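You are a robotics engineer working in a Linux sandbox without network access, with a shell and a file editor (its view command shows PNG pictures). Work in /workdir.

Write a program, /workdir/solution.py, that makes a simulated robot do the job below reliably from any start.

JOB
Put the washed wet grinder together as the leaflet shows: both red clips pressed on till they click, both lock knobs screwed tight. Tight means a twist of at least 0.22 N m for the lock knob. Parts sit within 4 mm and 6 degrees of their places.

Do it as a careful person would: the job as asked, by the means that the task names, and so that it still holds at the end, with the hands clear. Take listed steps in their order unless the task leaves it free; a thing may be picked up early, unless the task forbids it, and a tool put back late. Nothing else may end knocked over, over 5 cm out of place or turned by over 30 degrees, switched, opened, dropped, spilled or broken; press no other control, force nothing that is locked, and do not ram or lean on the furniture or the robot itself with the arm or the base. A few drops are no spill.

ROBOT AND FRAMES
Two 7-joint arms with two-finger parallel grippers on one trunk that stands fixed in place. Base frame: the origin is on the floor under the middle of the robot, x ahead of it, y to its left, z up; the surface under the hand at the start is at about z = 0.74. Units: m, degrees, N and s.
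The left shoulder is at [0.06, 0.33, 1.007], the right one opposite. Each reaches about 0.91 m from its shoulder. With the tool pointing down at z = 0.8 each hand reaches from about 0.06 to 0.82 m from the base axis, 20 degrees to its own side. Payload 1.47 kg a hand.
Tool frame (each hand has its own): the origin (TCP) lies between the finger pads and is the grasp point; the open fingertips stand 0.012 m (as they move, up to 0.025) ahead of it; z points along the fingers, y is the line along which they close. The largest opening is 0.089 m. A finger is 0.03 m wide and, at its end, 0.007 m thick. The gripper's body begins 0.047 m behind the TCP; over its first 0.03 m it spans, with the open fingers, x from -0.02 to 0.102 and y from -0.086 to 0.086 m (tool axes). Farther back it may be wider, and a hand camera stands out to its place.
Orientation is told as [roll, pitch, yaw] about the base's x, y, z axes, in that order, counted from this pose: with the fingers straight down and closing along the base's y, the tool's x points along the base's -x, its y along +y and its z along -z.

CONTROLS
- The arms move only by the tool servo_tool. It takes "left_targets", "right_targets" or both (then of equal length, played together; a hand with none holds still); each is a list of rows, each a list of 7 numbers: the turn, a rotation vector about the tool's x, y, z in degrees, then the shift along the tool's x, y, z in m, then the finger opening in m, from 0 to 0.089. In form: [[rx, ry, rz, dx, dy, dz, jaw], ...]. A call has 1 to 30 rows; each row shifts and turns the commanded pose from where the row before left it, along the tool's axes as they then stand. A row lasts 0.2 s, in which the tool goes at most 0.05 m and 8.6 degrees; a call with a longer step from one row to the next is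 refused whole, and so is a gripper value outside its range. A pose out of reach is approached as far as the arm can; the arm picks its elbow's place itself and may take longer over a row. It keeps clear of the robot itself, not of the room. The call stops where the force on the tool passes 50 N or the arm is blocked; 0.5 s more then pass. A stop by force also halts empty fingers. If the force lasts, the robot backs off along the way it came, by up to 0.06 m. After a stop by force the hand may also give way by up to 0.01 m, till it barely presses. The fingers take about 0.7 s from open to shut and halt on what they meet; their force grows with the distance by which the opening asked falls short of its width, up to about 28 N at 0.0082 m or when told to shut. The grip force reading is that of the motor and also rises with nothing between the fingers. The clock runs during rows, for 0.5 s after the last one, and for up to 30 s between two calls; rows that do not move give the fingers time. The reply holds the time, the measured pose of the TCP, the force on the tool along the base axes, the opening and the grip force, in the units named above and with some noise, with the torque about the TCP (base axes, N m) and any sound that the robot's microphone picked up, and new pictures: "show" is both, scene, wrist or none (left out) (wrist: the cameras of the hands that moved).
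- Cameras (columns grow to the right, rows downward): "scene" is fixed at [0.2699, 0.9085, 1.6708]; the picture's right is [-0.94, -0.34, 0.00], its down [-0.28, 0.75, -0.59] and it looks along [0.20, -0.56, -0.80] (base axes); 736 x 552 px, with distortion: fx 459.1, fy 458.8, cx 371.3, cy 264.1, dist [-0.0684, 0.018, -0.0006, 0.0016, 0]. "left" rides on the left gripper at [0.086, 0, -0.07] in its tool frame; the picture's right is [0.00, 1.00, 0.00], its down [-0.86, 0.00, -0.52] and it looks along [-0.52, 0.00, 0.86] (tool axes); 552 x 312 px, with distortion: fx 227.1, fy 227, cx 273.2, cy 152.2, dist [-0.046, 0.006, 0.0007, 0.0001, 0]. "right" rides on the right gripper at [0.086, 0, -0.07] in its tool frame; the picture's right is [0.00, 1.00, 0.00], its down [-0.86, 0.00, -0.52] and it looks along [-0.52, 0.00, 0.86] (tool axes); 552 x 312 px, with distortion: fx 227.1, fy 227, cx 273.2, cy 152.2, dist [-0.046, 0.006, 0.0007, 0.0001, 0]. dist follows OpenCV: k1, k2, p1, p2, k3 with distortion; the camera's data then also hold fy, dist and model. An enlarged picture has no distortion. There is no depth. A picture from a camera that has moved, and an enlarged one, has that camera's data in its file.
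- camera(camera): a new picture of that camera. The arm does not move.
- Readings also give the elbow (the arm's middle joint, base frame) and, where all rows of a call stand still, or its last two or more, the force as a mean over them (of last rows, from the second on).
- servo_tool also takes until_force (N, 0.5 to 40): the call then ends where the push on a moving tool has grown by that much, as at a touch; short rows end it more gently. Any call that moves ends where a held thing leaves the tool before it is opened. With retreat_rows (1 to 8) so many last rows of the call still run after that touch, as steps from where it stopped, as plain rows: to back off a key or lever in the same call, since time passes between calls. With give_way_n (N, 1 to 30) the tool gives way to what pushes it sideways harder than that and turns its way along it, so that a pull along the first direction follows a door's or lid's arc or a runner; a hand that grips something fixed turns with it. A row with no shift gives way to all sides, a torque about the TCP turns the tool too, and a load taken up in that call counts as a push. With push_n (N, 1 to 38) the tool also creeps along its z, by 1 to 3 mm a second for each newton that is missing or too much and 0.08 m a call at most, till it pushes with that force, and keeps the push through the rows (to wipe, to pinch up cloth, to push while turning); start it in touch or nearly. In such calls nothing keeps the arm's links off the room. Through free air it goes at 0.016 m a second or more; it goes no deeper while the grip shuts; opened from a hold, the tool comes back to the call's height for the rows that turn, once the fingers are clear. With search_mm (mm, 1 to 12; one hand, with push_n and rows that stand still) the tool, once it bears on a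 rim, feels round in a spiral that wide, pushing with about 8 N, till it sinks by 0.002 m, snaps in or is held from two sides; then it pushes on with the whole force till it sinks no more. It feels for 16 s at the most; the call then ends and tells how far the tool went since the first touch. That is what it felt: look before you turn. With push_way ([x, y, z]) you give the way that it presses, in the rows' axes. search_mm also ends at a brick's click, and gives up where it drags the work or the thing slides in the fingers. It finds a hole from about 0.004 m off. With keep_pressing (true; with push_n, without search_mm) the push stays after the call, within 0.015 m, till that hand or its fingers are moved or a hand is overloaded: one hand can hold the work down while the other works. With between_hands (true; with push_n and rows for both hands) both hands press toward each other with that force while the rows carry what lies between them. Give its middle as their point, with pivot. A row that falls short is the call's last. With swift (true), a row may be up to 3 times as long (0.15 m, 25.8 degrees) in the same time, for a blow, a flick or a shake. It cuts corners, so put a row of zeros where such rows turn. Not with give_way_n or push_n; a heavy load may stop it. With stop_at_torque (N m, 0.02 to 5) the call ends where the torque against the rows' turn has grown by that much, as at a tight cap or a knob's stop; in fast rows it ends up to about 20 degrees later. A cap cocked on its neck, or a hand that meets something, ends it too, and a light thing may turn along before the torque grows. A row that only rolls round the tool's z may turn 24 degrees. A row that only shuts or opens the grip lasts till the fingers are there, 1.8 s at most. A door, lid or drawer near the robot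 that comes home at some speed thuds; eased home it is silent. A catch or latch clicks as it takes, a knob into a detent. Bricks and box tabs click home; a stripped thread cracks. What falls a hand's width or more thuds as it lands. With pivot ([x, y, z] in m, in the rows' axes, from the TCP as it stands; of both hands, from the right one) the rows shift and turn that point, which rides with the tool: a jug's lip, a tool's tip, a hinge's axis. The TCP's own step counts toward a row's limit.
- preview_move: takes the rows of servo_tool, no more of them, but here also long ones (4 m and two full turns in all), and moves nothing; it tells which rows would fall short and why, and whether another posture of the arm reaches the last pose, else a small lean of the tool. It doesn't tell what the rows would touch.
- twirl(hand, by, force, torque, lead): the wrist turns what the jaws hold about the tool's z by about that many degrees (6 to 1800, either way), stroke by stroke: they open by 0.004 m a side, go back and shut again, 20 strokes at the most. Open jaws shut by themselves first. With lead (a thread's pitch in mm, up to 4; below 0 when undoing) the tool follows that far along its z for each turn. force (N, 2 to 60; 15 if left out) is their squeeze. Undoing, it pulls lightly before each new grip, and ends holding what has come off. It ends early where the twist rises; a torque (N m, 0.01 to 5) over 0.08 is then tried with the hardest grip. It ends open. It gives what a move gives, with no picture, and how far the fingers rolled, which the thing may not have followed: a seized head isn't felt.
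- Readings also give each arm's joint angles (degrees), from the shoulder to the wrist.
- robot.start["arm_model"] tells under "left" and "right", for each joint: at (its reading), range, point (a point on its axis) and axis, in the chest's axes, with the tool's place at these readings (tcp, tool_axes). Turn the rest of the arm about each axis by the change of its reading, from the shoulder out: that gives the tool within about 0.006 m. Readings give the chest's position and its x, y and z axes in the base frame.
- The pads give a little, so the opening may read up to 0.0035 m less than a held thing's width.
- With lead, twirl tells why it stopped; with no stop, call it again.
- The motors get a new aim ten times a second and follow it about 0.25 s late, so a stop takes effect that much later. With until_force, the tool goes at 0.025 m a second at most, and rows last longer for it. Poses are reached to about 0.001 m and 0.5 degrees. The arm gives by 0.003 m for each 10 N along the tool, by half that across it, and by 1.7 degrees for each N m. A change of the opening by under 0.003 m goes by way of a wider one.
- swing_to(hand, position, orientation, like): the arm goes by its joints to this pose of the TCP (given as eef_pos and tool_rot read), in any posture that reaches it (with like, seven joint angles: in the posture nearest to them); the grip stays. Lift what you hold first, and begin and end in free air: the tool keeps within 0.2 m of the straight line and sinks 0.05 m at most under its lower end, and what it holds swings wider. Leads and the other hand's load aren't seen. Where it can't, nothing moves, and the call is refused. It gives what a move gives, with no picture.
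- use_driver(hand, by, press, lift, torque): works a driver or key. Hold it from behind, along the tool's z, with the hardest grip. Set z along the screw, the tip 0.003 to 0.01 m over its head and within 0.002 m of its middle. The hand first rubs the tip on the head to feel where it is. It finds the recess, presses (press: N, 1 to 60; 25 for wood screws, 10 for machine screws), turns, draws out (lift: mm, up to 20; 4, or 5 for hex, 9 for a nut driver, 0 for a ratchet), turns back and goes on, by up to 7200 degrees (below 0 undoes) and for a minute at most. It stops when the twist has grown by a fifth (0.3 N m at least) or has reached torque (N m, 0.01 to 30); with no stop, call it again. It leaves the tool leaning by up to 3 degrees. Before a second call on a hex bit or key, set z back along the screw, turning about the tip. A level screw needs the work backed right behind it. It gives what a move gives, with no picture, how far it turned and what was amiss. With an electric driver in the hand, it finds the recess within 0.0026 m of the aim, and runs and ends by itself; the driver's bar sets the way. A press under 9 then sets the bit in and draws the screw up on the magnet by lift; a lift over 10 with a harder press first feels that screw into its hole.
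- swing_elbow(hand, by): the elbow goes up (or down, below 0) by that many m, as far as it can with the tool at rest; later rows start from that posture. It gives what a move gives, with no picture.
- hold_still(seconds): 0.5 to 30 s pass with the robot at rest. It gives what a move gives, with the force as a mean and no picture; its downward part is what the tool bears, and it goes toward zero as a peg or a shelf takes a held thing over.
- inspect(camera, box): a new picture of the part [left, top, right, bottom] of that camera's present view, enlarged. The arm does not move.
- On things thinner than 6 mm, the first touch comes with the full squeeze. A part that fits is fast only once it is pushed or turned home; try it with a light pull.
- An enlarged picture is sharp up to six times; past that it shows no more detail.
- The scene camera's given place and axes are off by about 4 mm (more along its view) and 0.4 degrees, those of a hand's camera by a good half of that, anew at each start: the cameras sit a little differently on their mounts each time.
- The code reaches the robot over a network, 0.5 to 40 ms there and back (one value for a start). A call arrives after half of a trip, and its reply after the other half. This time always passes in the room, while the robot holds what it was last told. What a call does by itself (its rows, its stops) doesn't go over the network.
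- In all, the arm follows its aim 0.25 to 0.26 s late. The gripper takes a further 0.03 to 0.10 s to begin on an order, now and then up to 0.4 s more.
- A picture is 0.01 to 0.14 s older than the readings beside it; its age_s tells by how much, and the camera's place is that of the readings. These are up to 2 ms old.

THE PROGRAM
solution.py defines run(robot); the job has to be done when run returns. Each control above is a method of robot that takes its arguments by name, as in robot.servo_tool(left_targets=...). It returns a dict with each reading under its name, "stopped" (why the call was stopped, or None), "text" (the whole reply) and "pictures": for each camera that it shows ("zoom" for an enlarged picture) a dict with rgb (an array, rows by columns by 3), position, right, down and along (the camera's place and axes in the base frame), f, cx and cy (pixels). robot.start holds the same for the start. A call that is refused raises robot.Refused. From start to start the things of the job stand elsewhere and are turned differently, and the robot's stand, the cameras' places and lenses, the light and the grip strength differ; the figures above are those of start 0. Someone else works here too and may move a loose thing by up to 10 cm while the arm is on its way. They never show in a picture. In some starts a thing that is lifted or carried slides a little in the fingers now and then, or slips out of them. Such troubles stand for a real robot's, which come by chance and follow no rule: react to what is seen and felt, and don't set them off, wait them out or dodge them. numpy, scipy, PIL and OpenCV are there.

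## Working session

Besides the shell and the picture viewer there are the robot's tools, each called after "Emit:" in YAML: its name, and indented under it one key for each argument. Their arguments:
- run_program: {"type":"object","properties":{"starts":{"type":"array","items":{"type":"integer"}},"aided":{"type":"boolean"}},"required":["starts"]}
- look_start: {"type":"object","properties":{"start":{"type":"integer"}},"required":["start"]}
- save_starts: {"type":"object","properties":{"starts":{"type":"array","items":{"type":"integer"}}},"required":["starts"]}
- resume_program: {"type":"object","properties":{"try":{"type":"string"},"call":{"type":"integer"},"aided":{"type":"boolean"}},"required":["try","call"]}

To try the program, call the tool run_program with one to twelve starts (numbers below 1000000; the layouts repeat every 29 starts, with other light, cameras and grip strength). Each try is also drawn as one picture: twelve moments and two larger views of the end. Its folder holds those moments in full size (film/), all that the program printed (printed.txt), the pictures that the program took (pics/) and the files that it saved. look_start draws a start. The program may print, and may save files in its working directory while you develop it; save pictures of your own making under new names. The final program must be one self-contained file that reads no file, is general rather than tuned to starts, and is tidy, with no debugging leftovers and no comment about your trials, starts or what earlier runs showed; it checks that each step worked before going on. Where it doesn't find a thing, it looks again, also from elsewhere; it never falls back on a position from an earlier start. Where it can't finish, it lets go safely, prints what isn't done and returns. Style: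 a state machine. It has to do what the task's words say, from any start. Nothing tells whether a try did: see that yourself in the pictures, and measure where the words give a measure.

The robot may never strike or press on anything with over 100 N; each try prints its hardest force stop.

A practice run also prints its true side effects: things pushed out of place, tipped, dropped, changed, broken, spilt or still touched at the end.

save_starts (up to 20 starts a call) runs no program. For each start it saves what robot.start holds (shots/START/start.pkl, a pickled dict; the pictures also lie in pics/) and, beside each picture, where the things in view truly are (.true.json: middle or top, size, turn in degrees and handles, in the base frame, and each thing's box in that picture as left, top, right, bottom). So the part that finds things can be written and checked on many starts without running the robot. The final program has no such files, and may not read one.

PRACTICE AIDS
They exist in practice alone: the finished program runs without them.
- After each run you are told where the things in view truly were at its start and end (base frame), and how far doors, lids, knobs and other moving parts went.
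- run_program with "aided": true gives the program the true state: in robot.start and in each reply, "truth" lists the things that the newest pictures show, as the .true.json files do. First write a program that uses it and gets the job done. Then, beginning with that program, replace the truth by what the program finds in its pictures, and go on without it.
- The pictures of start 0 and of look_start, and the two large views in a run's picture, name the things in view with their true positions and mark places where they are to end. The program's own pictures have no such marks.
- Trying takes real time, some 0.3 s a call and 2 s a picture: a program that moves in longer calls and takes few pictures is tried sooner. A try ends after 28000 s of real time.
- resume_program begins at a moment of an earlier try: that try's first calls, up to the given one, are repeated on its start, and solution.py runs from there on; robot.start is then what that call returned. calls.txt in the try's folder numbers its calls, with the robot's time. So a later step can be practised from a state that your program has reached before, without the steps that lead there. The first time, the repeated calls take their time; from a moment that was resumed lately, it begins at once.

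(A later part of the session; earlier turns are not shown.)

View /workdir/pics/a.png

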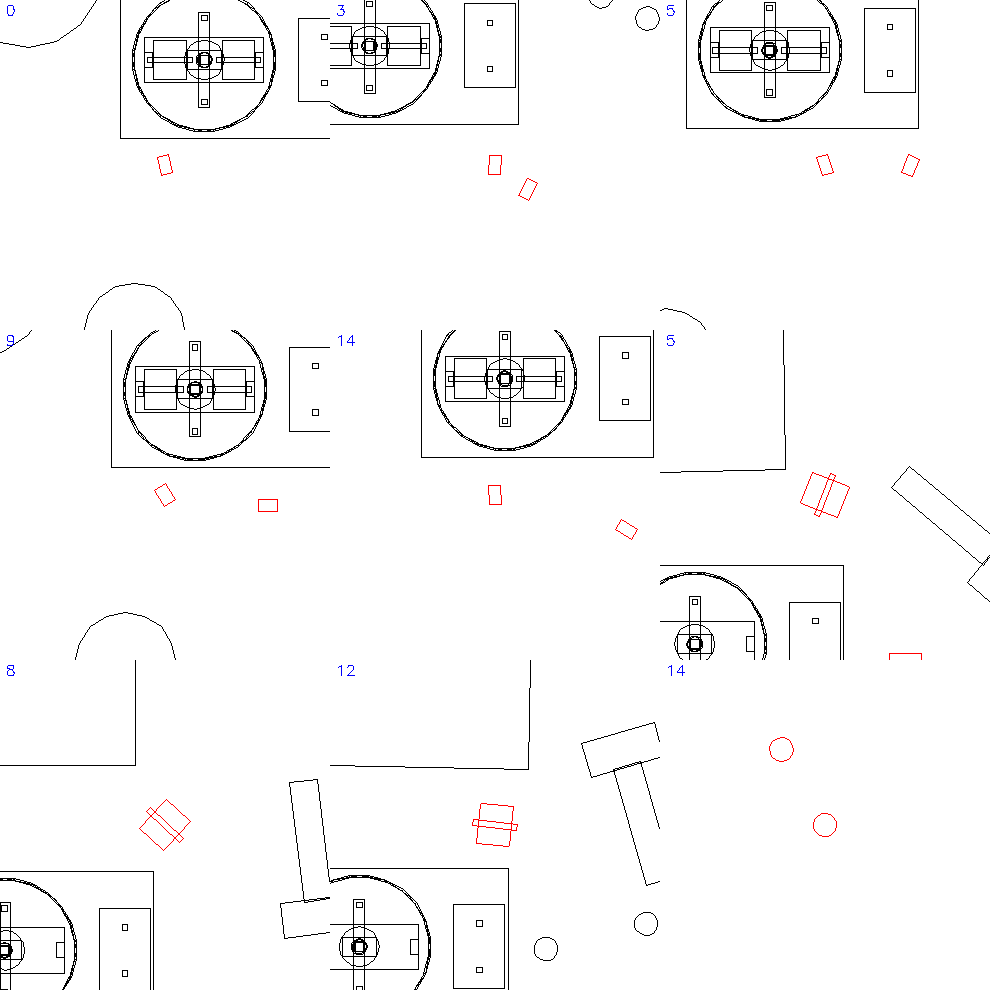

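```bash
cd /workdir; ls; ls src dev; wc -l src/*; cat src/a_*.py
```

```text
dev
pics
runs
shots
solution.py
src
src_old1
start0
dev:
ba0.py
build.py
cal0_left.npy
cal0_right.npy
collect.py
det.py
detsum.py
dims.py
dims2.py
gaps.py
hook.py
layouts.pkl
lg.sh
lib0.py
mont.py
mount0.pkl
mounts.pkl
off.py
plan_test.py

src:
a_geom.py
b_parts.py
c_vision.py
d_arm.py
e_bench.py
f_steps.py
g_eyes.py
h_job.py
  192 src/a_geom.py
  240 src/b_parts.py
  309 src/c_vision.py
  271 src/d_arm.py
  330 src/e_bench.py
   30 src/f_steps.py
  140 src/g_eyes.py
  152 src/h_job.py
 1664 total
import functools
import itertools
import math

import cv2
import numpy as np
from scipy.spatial.transform import Rotation

MM = 0.001
UP = np.array([0.0, 0.0, 1.0])
TOOL_DOWN = np.diag([-1.0, 1.0, -1.0])


# ---------------------------------------------------------------- poses (4 x 4 matrices)

def pose(position=(0, 0, 0), axes=None):
    out = np.eye(4)
    out[:3, 3] = position
    if axes is not None:
        out[:3, :3] = axes
    return out


def shift(x=0.0, y=0.0, z=0.0):
    return pose((x, y, z))


def turn(axis, degrees):
    c, s = math.cos(math.radians(degrees)), math.sin(math.radians(degrees))
    i, j = {"x": (1, 2), "y": (2, 0), "z": (0, 1)}[axis]
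    out = np.eye(4)
    out[i, i], out[i, j], out[j, i], out[j, j] = c, -s, s, c
    return out


def inverse(frame):
    return pose(-frame[:3, :3].T @ frame[:3, 3], frame[:3, :3].T)


def apply(frame, points):
    return np.asarray(points, float) @ frame[:3, :3].T + frame[:3, 3]


def rotation(vector):
    return cv2.Rodrigues(np.asarray(vector, float))[0]


def rotation_vector(axes):
    return Rotation.from_matrix(axes[:3, :3]).as_rotvec()


def angle_between(a, b):
    return math.degrees(math.acos(np.clip((np.trace(a[:3, :3].T @ b[:3, :3]) - 1) / 2, -1, 1)))


def distance(a, b):
    return float(np.linalg.norm(a[:3, 3] - b[:3, 3]))


def heading(frame):
    return math.degrees(math.atan2(frame[1, 0], frame[0, 0]))


def lean(frame):
    return math.degrees(math.acos(np.clip(frame[2, 2], -1, 1)))


def wrap(degrees, period=360.0):
    return (degrees + period / 2) % period - period / 2


def unit(vectors):
    return vectors / np.maximum(np.linalg.norm(vectors, axis=-1, keepdims=True), 1e-12)


def raised(frame, height):
    return shift(z=height) @ frame


def between(a, b, share):
    swing = rotation(share * rotation_vector(inverse(a) @ b))
    return pose(a[:3, 3] + share * (b[:3, 3] - a[:3, 3]), a[:3, :3] @ swing)


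def cross(a, b):
    return a[..., [1, 2, 0]] * b[..., [2, 0, 1]] - a[..., [2, 0, 1]] * b[..., [1, 2, 0]]


def tool_pose(position, yaw=0.0, pitch=0.0, roll=0.0):
    return shift(*position) @ turn("z", yaw) @ turn("y", pitch) @ turn("x", roll) @ pose(axes=TOOL_DOWN)


# ---------------------------------------------------------------- shapes (built in mm, kept in m)

def circle(radius, x=0.0, y=0.0, count=48):
    angles = np.arange(count) * 2 * np.pi / count
    return np.c_[x + radius * np.cos(angles), y + radius * np.sin(angles)]


def rectangle(x0, x1, y0, y1, corner=0.0):
    (x0, x1), (y0, y1) = sorted((x0, x1)), sorted((y0, y1))
    corners = [(x1 - corner, y1 - corner), (x0 + corner, y1 - corner),
               (x0 + corner, y0 + corner), (x1 - corner, y0 + corner)]
    if not corner:
        return np.array(corners, float)
    arcs = np.radians(np.arange(4)[:, None] * 90 + np.linspace(0, 90, 6))
    return np.concatenate([np.c_[x + corner * np.cos(a), y + corner * np.sin(a)] for (x, y), a in zip(corners, arcs)])


class Shape:
    """Convex solids, and samples of their edges: point, tangent, and the normals of the two faces."""

    def __init__(self, spacing):
        self.spacing = spacing * MM
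        self.solids = []
        self.corners = []
        self.point, self.tangent, self.first, self.second = (np.zeros((0, 3)) for _ in range(4))
        self.sharp = np.zeros(0, bool)
        self.contrast = np.zeros(0)

    def add_edges(self, starts, ends, first, second):
        lengths = np.linalg.norm(ends - starts, axis=1)
        counts = np.maximum(1, np.round(lengths / self.spacing)).astype(int)
        edge = np.repeat(np.arange(len(starts)), counts)
        share = np.concatenate([(np.arange(n) + 0.5) / n for n in counts])[:, None]
        self.point = np.r_[self.point, starts[edge] + share * (ends - starts)[edge]]
        self.tangent = np.r_[self.tangent, unit(ends - starts)[edge]]
        self.first, self.second = np.r_[self.first, first[edge]], np.r_[self.second, second[edge]]
        self.sharp = np.r_[self.sharp, ((first * second).sum(1) < 0.8)[edge]]
        self.contrast = np.r_[self.contrast, np.zeros(len(edge))]

    def loft(self, layers, frame=np.eye(4), edges=True):
        """A convex solid through (outline, height) layers, from the bottom up."""
        rings = [apply(frame, np.c_[outline, np.full(len(outline), z)] * MM) for outline, z in layers]
        cap = np.tile(frame[:3, 2], (len(rings[0]), 1))
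        bands = [unit(np.cross(np.roll(a, -1, 0) - a, b - a)) for a, b in zip(rings, rings[1:])]
        normals = np.concatenate(bands + [-cap[:1], cap[:1]])
        anchors = np.concatenate(rings[:-1] + [rings[0][:1], rings[-1][:1]])
        self.solids.append((normals, (normals * anchors).sum(1)))
        self.corners.append(np.concatenate(rings))
        if edges:
            for ring, below, above in zip(rings, [-cap] + bands, bands + [cap]):
                self.add_edges(ring, np.roll(ring, -1, 0), below, above)
            for a, b, band in zip(rings, rings[1:], bands):
                self.add_edges(a, b, np.roll(band, 1, 0), band)
        return self

    def prism(self, outline, z0, z1, **options):
        return self.loft([(outline, z0), (outline, z1)], **options)

    def box(self, x0, x1, y0, y1, z0, z1, **options):
        return self.prism(rectangle(x0, x1, y0, y1), z0, z1, **options)

    def mark(self, outline, z, contrast=0, facing=1.0):
        """A line on a flat face (a hole's rim, or paint); contrast is 1 where it is brighter outside."""
        ring = np.c_[outline, np.full(len(outline), z)] * MM
        normal = np.tile(UP * facing, (len(ring), 1))
        known = len(self.sharp)
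        self.add_edges(ring, np.roll(ring, -1, 0), normal, normal)
        self.sharp[known:] = True
        self.contrast[known:] = contrast * facing
        return self

    def hides(self, points, eye, gap=0.4 * MM):
        """Which points lie in or behind a solid as seen from the eye (all in the shape's frame)."""
        rays = eye - points
        lengths = np.linalg.norm(rays, axis=1)
        rays = rays / lengths[:, None]
        hidden = np.zeros(len(points), bool)
        for normals, offsets in self.solids:
            room = offsets - 0.05 * MM - points @ normals.T
            slope = rays @ normals.T
            slope[np.abs(slope) < 1e-9] = 1e-9
            crossing = room / slope
            enter = np.where(slope < 0, crossing, gap).max(1)
            leave = np.where(slope > 0, crossing, np.inf).min(1)
            hidden |= (np.maximum(enter, gap) < leave) & (enter < lengths)
        return hidden

    def holds(self, points, margin=0.0):
        """For each point, in how many solids (grown by the margin) it lies."""
        return sum(((points @ normals.T - offsets).max(1) < margin).astype(int) for normals, offsets in self.solids)

    def seen_edges(self, eye):
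        """The samples that are a visible outline or crease from the eye."""
        rays = eye - self.point
        first, second = (self.first * rays).sum(1) > 0, (self.second * rays).sum(1) > 0
        index = np.flatnonzero((first != second) | (first & self.sharp))
        index = index[~self.hides(self.point[index], eye)]
        if len(self.solids) > 1:
            index = index[self.holds(self.point[index], 0.05 * MM) < 2]
        return index
```

```bash
cd /workdir; cat src/b_parts.py
```

```text
# ---------------------------------------------------------------- the parts (mm, origin under the middle)

TABLE = 0.74
STUD_X, STUD_Y, STUD_TOP, TOWER_TOP = 172.0, 33.0, 248.0, 222.0
DRUM_FOOT = 53.0, 15.0
STONE_AXIS = shift(z=28 * MM) @ turn("y", 90)
WIPER_BLADE = shift(-1 * MM, 6 * MM) @ turn("z", -34)


def at(x, y, z):
    return shift(x * MM, y * MM, z * MM)


def disc(radius, x=0.0, y=0.0):
    """A coarse outline round a circle, for clearance tests."""
    return circle(radius / math.cos(math.pi / 16), x, y, 16)


def square(half, x=0.0, y=0.0):
    return rectangle(x - half, x + half, y - half, y + half)


def rounded_block(x0, x1, half_width, z0, z1, radius):
    layers = [(rectangle(x0, x1, -half_width, half_width, radius + 0.5), z0)]
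    for angle in np.radians([0, 30, 60, 90]):
        inset = radius * (1 - math.cos(angle))
        outline = rectangle(x0 + inset, x1 - inset, inset - half_width, half_width - inset, radius + 0.5 - inset)
        layers.append((outline, z1 - radius * (1 - math.sin(angle))))
    return layers


def base_shapes():
    look = Shape(7).loft(rounded_block(-117, 209, 109, 66, 84, 4.8))
    look.loft(rounded_block(135.5, 207.5, 59.8, 84, TOWER_TOP, 7.5))
    look.mark(circle(102.2, count=96), 84.6, -1).mark(circle(104.95, count=96), 84.6, 1)
    look.spacing = 1.5 * MM
    look.loft([(square(7.05), 84), (square(7.05), 95.7), (square(5.5), 98)])
    bulk = Shape(8).box(-119, 213, -112, 112, 0, 84).box(135, 208, -60, 60, 84, TOWER_TOP).box(-7, 7, -7, 7, 84, 98)
    for y in (-STUD_Y, STUD_Y):
        stud, tip = circle(4, STUD_X, y, 16), circle(3, STUD_X, y, 16)
        look.loft([(stud, TOWER_TOP), (stud, STUD_TOP - 1.5), (tip, STUD_TOP)])
        bulk.prism(square(4, STUD_X, y), TOWER_TOP, STUD_TOP)
    return look, bulk


def leaflet_shapes():
    look = Shape(10).box(-210, 210, 0, 0.5, 0, 297, frame=shift(z=5 * MM) @ turn("x", -29.5))
    return look, Shape(10).loft([(rectangle(-216, 216, -8, 200), 0), (rectangle(-216, 216, 130, 165), 272)])


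def coupler_shapes():
    look = Shape(2).loft([(circle(28), 0), (circle(28), 11.7), (circle(25), 16)]).mark(square(7.4), 16, 1)
    return look, Shape(6).prism(disc(28), 0, 16)


def drum_shapes():
    look, bulk = Shape(7), Shape(10)
    look.mark(circle(99, count=96), 110, 1).mark(circle(102, count=96), 110, -1)
    look.spacing = 2 * MM
    look.loft([(circle(6, count=16), 27), (circle(6, count=16), 63), (circle(2.9, count=16), 69)])
    for angle in range(0, 360, 15):
        bulk.box(99.3, 102, -13.5, 13.5, DRUM_FOOT[1], 110, frame=turn("z", angle))
    bulk.loft([(disc(DRUM_FOOT[0]), 0), (disc(100), DRUM_FOOT[1]), (disc(100), 27)])
    return look, bulk.prism(square(6), 27, 69)


def tipped(frame, angle):
    """The pose of the drum when it is rolled toward its +x, first over the edge of its foot, then of its wall."""
    radius, height = DRUM_FOOT
    knee = math.degrees(math.atan2(height, 102 - radius))
    for edge, share in ((at(radius, 0, 0), min(angle, knee)), (at(102, 0, height), max(0, angle - knee))):
        frame = frame @ edge @ turn("y", share) @ inverse(edge)
    return frame


def bush_shapes():
    return Shape(1.5).prism(circle(11), 0, 12).mark(circle(6.55), 12, 1), Shape(6).prism(disc(11), 0, 12)


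def cradle_shapes():
    look, bulk = Shape(3), Shape(8)
    for side in (-1, 1):
        look.box(-85, 85, side * 27, side * 32.4, 0, 7.4).box(side * 73.5, side * 85, -27, 27, 0, 7.4)
        look.box(-7.9, 7.9, side * 12.8, side * 68, 0, 7.4)
        peg = square(3.45, 0, side * 60)
        look.loft([(peg, 7.4), (peg, 31.8), (square(2.3, 0, side * 60), 34.3)])
        look.box(side * 82, side * 85, -4.5, 4.5, 7.4, 61.3).box(side * 73.5, side * 82, -4.5, 4.5, 7.4, 16)
        look.box(side * 9, side * 24.5, -4.6, 4.6, 5.5, 16)
        for x0, x1, z0, z1 in ((73.5, 85, 7.4, 61.3), (7, 24.5, 5.5, 39.8)):
            for y in (-1, 1):
                cheek, mouth = (rectangle(side * x0, side * x1, y * inner, y * 10.45) for inner in (4.6, 7))
                look.loft([(cheek, z0), (cheek, z1 - 4.4), (mouth, z1)])
        bulk.box(side * 73.5, side * 85, -10.5, 10.5, 0, 61.5).prism(square(4, 0, side * 60), 0, 34.5)
    look.prism(circle(13.5, count=24), 5.5, 39.8).prism(circle(10, count=24), 39.8, 101.5)
    look.spacing = 1.5 * MM
    tang = rectangle(-9, 9, -4, 4)
    look.loft([(tang, 101.5), (tang, 115), (rectangle(-7.2, 7.2, -2.1, 2.1), 118)])
    bulk.box(-85, 85, -32.5, 32.5, 0, 7.5).box(-8, 8, -68, 68, 0, 7.5).box(-24.5, 24.5, -13.5, 13.5, 0, 40)
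    return look, bulk.prism(disc(10), 40, 118)


def stone_shapes():
    look = Shape(2).loft([(circle(26.4), -23), (circle(28), -21.4), (circle(28), 21.4), (circle(26.4), 23)], STONE_AXIS)
    for z0, z1 in ((-32, -23), (23, 32)):
        look.prism(circle(4, count=12), z0, z1, frame=STONE_AXIS)
    return look, Shape(8).prism(disc(28), -23, 23, frame=STONE_AXIS).prism(square(4), -32, 32, frame=STONE_AXIS)


def clip_shapes():
    return Shape(1.2).box(-8.35, 8.35, -13.4, 13.4, 0, 17.5), Shape(6).box(-8.5, 8.5, -13.5, 13.5, 0, 18)


def wiper_shapes():
    return [Shape(spacing).box(-8.8, 8.8, -7.9, 7.9, 0, 44).box(-1.7, 1.7, 0, 29.3, 0, 34, frame=WIPER_BLADE)
            for spacing in (1.5, 6)]


def lid_shapes():
    look = Shape(7).mark(circle(104, count=96), 9.8).prism(circle(19.5), 9.8, 24).mark(circle(12), 24, 1)
    return look, Shape(10).prism(disc(104), 0, 10).prism(disc(20), 10, 24)


def arm_shapes():
    look = Shape(4).prism(rectangle(-21.6, 160, -19.9, 19.9, 8), 0, 13).prism(rectangle(148.2, 197.8, -53.6, 53.6, 10), 0, 13)
    look.spacing = 1.5 * MM
    look.mark(rectangle(-9.85, 9.85, -4.9, 4.9), 13, 1)
    for y in (-STUD_Y, STUD_Y):
        look.mark(circle(4.7, STUD_X, y, 20), 13, 1)
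    return look, Shape(8).box(-22, 150, -20, 20, 0, 13).box(148, 198, -54, 54, 0, 13)


def knob_shapes():
    look = Shape(2).loft([(circle(15.7), 7), (circle(15.7), 21), (circle(15), 22)]).prism(circle(10), 0, 7)
    return look, Shape(6).prism(disc(16.5), 0, 22)


def pedestal_shapes():
    shape = Shape(20).prism(disc(70), 0, 330)
    return shape, shape


class Kind:
    """A sort of part: `look` is its shape for the cameras, `bulk` for clearance; it repeats every `period` degrees.

    `tint` is its colour against the worktop: log ratios of brightness, red to green and blue to green."""

    def __init__(self, name, shapes, count, period, tint):
        self.name, self.count, self.period, self.tint = name, count, period, np.array(tint)
        self.look, self.bulk = shapes
        corners = np.concatenate(self.bulk.corners)
        self.low, self.high = corners.min(0), corners.max(0)
        self.middle = (self.low + self.high) / 2
        self.radius = float(np.linalg.norm((corners - self.middle)[:, :2], axis=1).max())
        self.box = np.array(list(itertools.product(*zip(self.low, self.high))))


BASE = Kind("grinder base", base_shapes(), 1, 360, (0.5, 0.0, 0.0))
LEAFLET = Kind("leaflet", leaflet_shapes(), 1, 360, (0.2, 0.0, 0.0))
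COUPLER = Kind("black coupler", coupler_shapes(), 1, 90, (-0.65, 0.0, 0.04))
DRUM = Kind("grinder drum", drum_shapes(), 1, 0, (-0.65, 0.0, 0.0))
BUSH = Kind("white bush", bush_shapes(), 1, 0, (0.25, 0.0, 0.0))
CRADLE = Kind("roller cradle", cradle_shapes(), 1, 180, (-0.45, -0.38, 0.45))
STONE = Kind("roller stone", stone_shapes(), 2, 180, (-0.4, 0.0, 0.02))
CLIP = Kind("red clip", clip_shapes(), 2, 180, (-0.4, 0.92, 0.0))
WIPER = Kind("green wiper", wiper_shapes(), 2, 360, (-0.55, -0.45, -0.27))
LID = Kind("drum lid", lid_shapes(), 1, 0, (-0.2, 0.0, 0.0))
ARM = Kind("lock arm", arm_shapes(), 1, 360, (0.45, 0.0, -0.03))
KNOB = Kind("lock knob", knob_shapes(), 2, 0, (-0.78, 0.0, 0.02))
PEDESTAL = Kind("arm pedestal", pedestal_shapes(), 2, 0, (0.5, 0.0, 0.0))
LARGE = (LEAFLET, BASE, DRUM, LID, ARM)
SMALL = (CRADLE, WIPER, CLIP, COUPLER, KNOB, STONE, BUSH)


class Thing:
    """A thing in the room: `score` tells how surely it was seen, `support` what it is fitted on."""

    def __init__(self, kind, frame, score=1.0):
        self.kind, self.frame, self.score = kind, frame, score
        self.support = self.in_hand = None

    @property
    def middle(self):
        return apply(self.frame, self.kind.middle)

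    @property
    def top(self):
        return float(apply(self.frame, self.kind.box)[:, 2].max())

    def gap(self, points, cap):
        """The least distance from any of the points to this thing, if under `cap`."""
        local = apply(inverse(self.frame), points)
        local = local[((local > self.kind.low - cap) & (local < self.kind.high + cap)).all(1)]
        if not len(local):
            return cap
        return min(cap, *(float((local @ normals.T - offsets).max(1).min()) for normals, offsets in self.kind.bulk.solids))


# ---------------------------------------------------------------- the hand (tool frame)

def tip_reach(opening):
    """How far the fingertips stand ahead of the TCP; the linkage swings them forward as it shuts."""
    return math.sqrt(0.055 ** 2 - (0.0355 - (0.089 - opening) / 2) ** 2) - 0.030


def finger_shape(opening, grow=0.0):
    half, tip = opening / 2 / MM, tip_reach(opening) / MM
    knuckle_y = half + np.interp(opening, [0.02, 0.06, 0.089], [52, 47, 41.5])
    knuckle_z = tip - np.interp(opening, [0, 0.02, 0.06, 0.089], [61, 68, 77, 80])
    shape = Shape(5)
    for side in (-1, 1):
        shape.box(-15 - grow, 15 + grow, side * (half - grow), side * (half + 7 + grow), tip - 38, tip + grow)
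        shape.box(-8 - grow, 8 + grow, side * (half + 7), side * (half + 14 + grow), tip - 40, tip - 9 + grow)
        shape.loft([(rectangle(-13, 13, side * (half + 3), side * knuckle_y), knuckle_z - 6),
                    (rectangle(-13, 13, side * (half + 3), side * knuckle_y), knuckle_z + 4),
                    (rectangle(-14, 14, side * (half + 3), side * (half + 19)), tip - 39)])
    return shape


def palm_points():
    shape = Shape(7)
    for z0, z1 in ((-75, -47), (-103, -75), (-131, -103), (-160, -131)):
        shape.loft([(rectangle(np.interp(z, [-160, -47], [-38, -20]), np.interp(z, [-160, -47], [38, 29]), -52, 52), z)
                    for z in (z0, z1)])
    shape.box(-57, -32, -13, 13, -120, -82)
    camera = shift(92 * MM, 0, -83 * MM) @ turn("y", -31)
    shape.box(-13, 13, -13, 13, -13, 13, frame=camera).box(-72, -13, -5, 5, -5, 5, frame=camera)
    return shape.point


PALM = palm_points()


@functools.lru_cache(maxsize=None)
def hand_points(millimetres):
    """Points on the fingertips, and on the rest of the hand, at that opening."""
    points = finger_shape(millimetres * MM).point
    low = points[:, 2] > tip_reach(millimetres * MM) - 0.0385
    return points[low], np.r_[points[~low], PALM]
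```

```bash
cd /workdir; cat src/c_vision.py
```

```text
# ---------------------------------------------------------------- pictures

NEAREST = 0.16
UPRIGHT = (np.eye(4),)


class View:
    """A picture with its camera; the mount's correction is shared by all views of that camera."""

    def __init__(self, picture, mount):
        self.rgb = picture["rgb"]
        self.height, self.width = self.rgb.shape[:2]
        self.focal = float(picture["f"]), float(picture.get("fy", picture["f"]))
        self.centre = float(picture["cx"]), float(picture["cy"])
        self.lens = [float(value) for value in picture.get("dist", [0.0] * 5)]
        axes = np.c_[picture["right"], picture["down"], picture["along"]]
        self.stated = pose(picture["position"], Rotation.from_matrix(axes).as_matrix())
        self.mount = mount
        self.screens = []
        self.smoothed, self.fields = {}, {}

    @property
    def frame(self):
        return self.stated @ self.mount

    @property
    def eye(self):
        return self.frame[:3, 3]

    def pixel_size(self, point):
        return max(apply(inverse(self.frame), point)[2], 0.02) / self.focal[0]

    def pixels(self, x, y, z):
        z = np.maximum(z, 1e-3)
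        x, y = x / z, y / z
        if any(self.lens):
            k1, k2, p1, p2, k3 = self.lens
            r2 = np.minimum(x * x + y * y, 4.0)
            gain = 1 + r2 * (k1 + r2 * (k2 + r2 * k3)) + 2 * (p1 * y + p2 * x)
            x, y = x * gain + p2 * r2, y * gain + p1 * r2
        return x * self.focal[0] + self.centre[0], y * self.focal[1] + self.centre[1]

    def project(self, points):
        return np.stack(self.pixels(*np.moveaxis(apply(inverse(self.frame), points), -1, 0)), -1).clip(-9e3, 9e3)

    def ahead(self, points):
        return points[(points - self.eye) @ self.frame[:3, 2] > 0.01]

    def inside(self, pixels, border=2.0):
        return ((pixels >= border) & (pixels <= [self.width - 1 - border, self.height - 1 - border])).all(-1)

    def screened(self, points, screens=()):
        """Which points are hidden by the fingers or by other things."""
        hidden = np.zeros(len(points), bool)
        for shape, frame in itertools.chain(self.screens, screens):
            back = inverse(frame)
            hidden |= shape.hides(apply(back, points), apply(back, self.eye))
        return hidden

    def silhouette(self, placed):
        """The pixels that (shape, frame) pairs cover."""
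        mask = np.zeros((self.height, self.width), np.uint8)
        for shape, frame in placed:
            for corners in shape.corners:
                points = self.ahead(apply(frame, corners))
                if len(points) > 2:
                    hull = cv2.convexHull(np.round(8 * self.project(points)).astype(np.int32))
                    cv2.fillConvexPoly(mask, hull, 1, shift=3)
        return mask

    def image(self, blur):
        if blur not in self.smoothed:
            self.smoothed[blur] = cv2.GaussianBlur(self.rgb.astype(np.float32), (0, 0), blur)
        return self.smoothed[blur]

    def edge_field(self, scale):
        """The edges' directions (as doubled angles), spread over about `scale` pixels."""
        scale = 2 ** max(0, round(math.log2(scale)))
        if scale not in self.fields:
            image = np.log(self.image(0.5 * scale) + 20)
            across, down = (cv2.Sobel(image, cv2.CV_32F, *order) * scale / 8 for order in ((1, 0), (0, 1)))
            field = np.dstack([(across ** 2 - down ** 2).mean(2), (2 * across * down).mean(2)])
            field /= np.linalg.norm(field, axis=2, keepdims=True) + 0.035 ** 2
            self.fields[scale] = cv2.GaussianBlur(field, (0, 0), 0.6 * scale)
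        return self.fields[scale]

    def edge_offsets(self, pixels, normals, contrast, reach):
        """Offset along each normal to the likeliest edge within about `reach` pixels, and its strength."""
        scale = 2 ** max(0, round(math.log2(reach / 3)))
        step = 0.5 * scale
        offsets = np.arange(-math.ceil(2.5 * reach / step) - 2, math.ceil(2.5 * reach / step) + 3) * step
        along = np.c_[-normals[:, 1], normals[:, 0]] * scale
        line = pixels[:, None] + offsets[None, :, None] * normals[:, None]
        profile = sum(lookup(self.image(0.7 * scale), line + k * along[:, None]) for k in (-1.5, 0, 1.5)) / 3
        change = profile[:, 2:] - profile[:, :-2]
        slope = np.linalg.norm(change, axis=2) * (change.sum(2) * contrast[:, None] >= 0)
        level = cv2.blur(profile.mean(2), (7, 1))[:, 2:-2]
        left, middle, right = slope[:, :-2], slope[:, 1:-1], slope[:, 2:]
        strength = middle / (1.0 + 0.02 * level)
        merit = ((middle >= left) & (middle > right)) * strength / (strength + 3) * np.exp(
            -0.5 * (offsets[2:-2] / reach) ** 2)
        best = np.arange(len(pixels)), merit.argmax(1)
        bend = np.minimum(left[best] - 2 * middle[best] + right[best], -1e-6)
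        fine = np.clip(0.5 * (left[best] - right[best]) / bend, -0.5, 0.5)
        return offsets[2:-2][best[1]] + fine * step, strength[best] * (merit[best] > 0)


def lookup(image, pixels, border=cv2.BORDER_REPLICATE):
    return cv2.remap(image, pixels.astype(np.float32), None, cv2.INTER_LINEAR, borderMode=border)


class Match:
    """The visible edges of a placed shape in one view."""

    def __init__(self, view, shape, frame, screens=(), whole=False):
        self.view, self.shape = view, shape
        self.index = index = shape.seen_edges(apply(inverse(frame), view.eye))
        if not whole:
            points = apply(frame, shape.point[index])
            keep = view.inside(view.project(points), 4)
            self.index = index[keep][~view.screened(points[keep], screens)]
        self.share = len(self.index) / max(len(index), 1)
        self.move(frame)

    def move(self, frame):
        self.points = apply(frame, self.shape.point[self.index])
        self.pixels = self.view.project(self.points)
        ahead = self.points + 0.2 * MM * self.shape.tangent[self.index] @ frame[:3, :3].T
        along = unit(self.view.project(ahead) - self.pixels)
        self.normals = np.c_[-along[:, 1], along[:, 0]]
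        self.grain = self.view.pixel_size(self.points.mean(0) if len(self.index) else frame[:3, 3])

    def equations(self, reach):
        """For each sample: the offset to the picture's edge, its weight, and how it follows a shift of the point."""
        reach = max(1.2, reach / self.grain)
        offset, strength = self.view.edge_offsets(self.pixels, self.normals, self.shape.contrast[self.index], reach)
        weight = np.clip((strength - 0.6) / 2.0, 0, 1) / (1 + (offset / (0.7 * reach)) ** 2) ** 2
        gradient = np.stack([((self.view.project(self.points + step) - self.pixels) * self.normals).sum(1)
                             for step in np.eye(3) * 1e-5], 1) / 1e-5
        return offset, weight / (0.7 ** 2 + (0.35 * MM / self.grain) ** 2), gradient

    def agreement(self, field, columns, rows):
        """How well the picture's edges run like the shape's, for each row of places of the samples."""
        x, y = self.normals.T
        seen = cv2.remap(field, columns.astype(np.float32, copy=False), rows.astype(np.float32, copy=False),
                         cv2.INTER_LINEAR)
        return seen.reshape(len(seen), -1) @ np.float32([x * x - y * y, 2 * x * y]).T.ravel() / len(x)

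    def quality(self):
        if len(self.index) < 8:
            return 0.0
        return float(self.agreement(self.view.edge_field(0.5 * MM / self.grain), *self.pixels.T[:, None])[0])


def spread(x, y, z, about_x, about_y, about_z):
    """How unsure a pose is: mm along and degrees about three axes."""
    return np.r_[np.array([x, y, z]) * MM, np.radians([about_x, about_y, about_z])] + 1e-7


def fit(shape, start, views, unsure, reach, screens=(), about=None, mount_unsure=None):
    """Move a shape from `start` till its edges lie on the pictures'; `unsure` is told in the frame `about`.

    With `mount_unsure`, the camera's mount is corrected along the way."""
    about = pose(start[:3, 3]) if about is None else about
    prior = 1 / np.r_[unsure, spread(0, 0, 0, 0, 0, 0) if mount_unsure is None else mount_unsure] ** 2
    mount, mount_start = views[0].mount, views[0].mount.copy()
    state, frame = np.zeros(12), start
    for count, width in enumerate(np.r_[np.geomspace(reach, 0.35 * MM, 8), 0.35 * MM]):
        if count % 3 == 0:
            matches = [match for view in views if len((match := Match(view, shape, frame, screens)).index) > 3]
        normal, pull = np.diag(prior), -prior * state
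        for match in matches:
            match.move(frame)
            offset, weight, gradient = match.equations(width)
            rows = np.hstack([sign * np.c_[gradient @ at[:3, :3], cross(match.points - at[:3, 3], gradient) @ at[:3, :3]]
                              for sign, at in ((1, about @ shift(*state[:3])), (-1, match.view.frame))])
            normal, pull = normal + rows.T @ (rows * weight[:, None]), pull + rows.T @ (weight * offset)
        state += np.linalg.solve(normal, pull)
        frame = about @ pose(state[:3], rotation(state[3:6])) @ inverse(about) @ start
        if mount_unsure is not None:
            mount[:] = mount_start @ pose(state[6:9], rotation(state[9:]))
    return frame


def grid(half, step):
    """Level offsets within a square."""
    line = np.arange(-math.ceil(half / step), math.ceil(half / step) + 1) * step
    return np.stack(np.meshgrid(line, line, [0.0], indexing="ij"), -1)[:, :, 0]


def sweep_edges(view, shape, frames, offsets, step, covered):
    """For each frame, the offset at which the shape's edges agree best with the picture: (score, frame), best first."""
    field = view.edge_field(step / view.pixel_size(frames[0][:3, 3])) * (1 - covered)[..., None]
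    shifts = np.ascontiguousarray((offsets @ view.frame[:3, :3]).T[..., None], np.float32)
    found = []
    for frame in frames:
        match = Match(view, shape, frame, whole=True)
        match.index = match.index[np.linspace(0, len(match.index) - 1, 40).astype(int)]
        match.move(frame)
        local = np.ascontiguousarray(apply(inverse(view.frame), match.points).T[:, None], np.float32)
        scores = match.agreement(field, *view.pixels(*(local + shifts)))
        found.append((float(scores.max()), shift(*offsets[scores.argmax()]) @ frame))
    return sorted(found, key=lambda item: -item[0])


def tints(colours):
    logs = np.log(np.asarray(colours, np.float32) + 8)
    return np.stack([logs.mean(-1), logs[..., 0] - logs[..., 1], logs[..., 2] - logs[..., 1]], -1)


def tint_misfit(view, kind, frame, covered):
    """How far the colour within the part's outline is from its own, in units of the usual scatter."""
    outline = view.silhouette([(kind.bulk if kind in (DRUM, LID) else kind.look, frame)])
    width = max(1, round(2 * MM / view.pixel_size(frame[:3, 3])))
    inner, near, far = (change(outline, np.ones((2 * steps * width + 1,) * 2, np.uint8))
                        for change, steps in ((cv2.erode, 1), (cv2.dilate, 2), (cv2.dilate, 9)))
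    inner, around = inner > covered, (far > near) > covered
    if inner.sum() < 3 or around.sum() < 3:
        return 9.0
    seen = tints(np.percentile(view.rgb[inner], 75 if kind is BUSH else 50, 0)) - tints(np.median(view.rgb[around], 0))
    colourful = np.linalg.norm(kind.tint[1:])
    return float(np.linalg.norm((seen - kind.tint) / [0.25, *[0.06 + 0.25 * colourful] * 2]))


def blobs(view, kind, centre, half, covered, count):
    """Places near the centre, at its height, that stand out from their surroundings in the part's colour."""
    places = centre + grid(half, 2.5 * MM)
    pixels = view.project(places)
    free = lookup(1 - covered, pixels, cv2.BORDER_CONSTANT).astype(np.float32)
    free *= places[..., 0] > NEAREST
    colours = lookup(view.image(0.7), pixels)
    colours = tints(cv2.dilate(colours, np.ones((3, 3))) if kind.tint[0] > 0 else colours) * free[..., None]
    size = min(kind.radius, 0.05) / (2.5 * MM)
    weight = cv2.GaussianBlur(free, (0, 0), 0.4 * size)
    colours = cv2.GaussianBlur(colours, (0, 0), 0.4 * size) / (weight[..., None] + 1e-3) * np.float32([1, 3, 3])
    way, merits = unit(kind.tint * [1, 3, 3]), []
    for step in np.round(circle(1.5 * size * (1.5 if kind is CRADLE else 1), count=8)).astype(int):
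        contrast = colours - np.roll(colours, step, (0, 1))
        along = contrast @ way
        merit = along - 0.6 * np.linalg.norm(contrast - along[..., None] * way, axis=2)
        merits.append(np.where(np.roll(weight, step, (0, 1)) > 0.3, merit, 0.3 * (kind.tint * [1, 3, 3]) @ way))
    merit = np.sort(merits, 0)[1:4].mean(0) * (free > 0.5)
    peaks = (merit == cv2.dilate(merit, np.ones((2 * int(size) + 1,) * 2))) & (merit > 0.12 * (kind.tint * [1, 3, 3]) @ way)
    return places[peaks][np.argsort(-merit[peaks])[:count]]


class Sighting:
    """A guess at a part's pose, fitted to a view and marked by how well the view bears it out."""

    def __init__(self, view, kind, frame, reach, screens):
        self.view, self.kind = view, kind
        pivot = pose(apply(frame, kind.middle))
        self.frame = fit(kind.look, frame, [view], spread(8, 8, 0, 0, 0, 10), reach, screens, pivot)
        match = Match(view, kind.look, self.frame, screens)
        self.share, self.quality = match.share, match.quality()
        self.misfit = tint_misfit(view, kind, self.frame, view.silhouette(screens + view.screens))
        self.score = self.quality - 0.1 * max(0.0, self.misfit - 1.5) - 0.5 * max(0.0, 0.8 - self.share)


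def turned(kind, place, angles, rest=UPRIGHT[0]):
    """Poses of a part with its middle over the place, which is on the surface that it rests on."""
    middle = apply(rest, kind.middle) * [1, 1, 0]
    return [shift(*place) @ turn("z", angle) @ shift(*-middle) @ rest for angle in angles]


def distinct(found, count):
    """The best of the (score, frame) pairs that are turned well apart."""
    kept = []
    for score, frame in found:
        if score > max(0.12, 0.6 * found[0][0]) and all(angle_between(frame, other) > 25 for other in kept):
            kept.append(frame)
    return kept[:count]


def sight_near(view, kind, place, half, screens, rests=UPRIGHT):
    """The likeliest poses of a part that rests within `half` of the place."""
    covered = view.silhouette(screens + view.screens)
    step = max(2 * MM, kind.radius / 20, half / 8)
    angles = np.arange(0, kind.period or 1, 1.3 * math.degrees(step / kind.radius))
    frames = [frame for rest in rests
              for frame in turned(kind, place, angles if rest[2, 2] ** 2 > 0.9 else np.arange(0, 360, 12), rest)]
    found = sweep_edges(view, kind.look, frames, grid(half, step).reshape(-1, 3), step, covered)
    return best_first([Sighting(view, kind, frame, step, screens) for frame in distinct(found, 2 + len(rests))])


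def sightings(view, kind, centre, half, screens, rests=UPRIGHT):
    """The likeliest poses of parts of a kind that rest within `half` of the centre, at the centre's height."""
    covered = view.silhouette(screens + view.screens)
    if kind in SMALL:
        height = UP * min(kind.middle[2], 0.02)
        return best_first([sighting for place in blobs(view, kind, centre + height, half, covered, kind.count + 4)
                           for sighting in sight_near(view, kind, place - height, max(0.008, 0.4 * kind.radius),
                                                      screens, rests)[:1]])
    step = 10 * MM
    offsets = grid(half, step).reshape(-1, 3)
    offsets = offsets[view.inside(view.project(centre + offsets), -20) & (centre[0] + offsets[:, 0] > NEAREST)]
    angles = np.arange(-130, -50, 4) if kind is LEAFLET else np.arange(0, kind.period or 1, 15 if kind is BASE else 8)
    found = []
    for frame in distinct(sweep_edges(view, kind.look, turned(kind, centre, angles), offsets, step, covered), 2):
        frames = [frame @ turn("z", angle) for angle in (np.arange(-12, 13, 2) if kind.period else [0])]
        frame = sweep_edges(view, kind.look, frames, grid(0.02, 4 * MM).reshape(-1, 3), 4 * MM, covered)[0][1]
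        found.append(Sighting(view, kind, frame, 4 * MM, screens))
    return best_first(found)


def best_first(found):
    return sorted(found, key=lambda sighting: -sighting.score)
```

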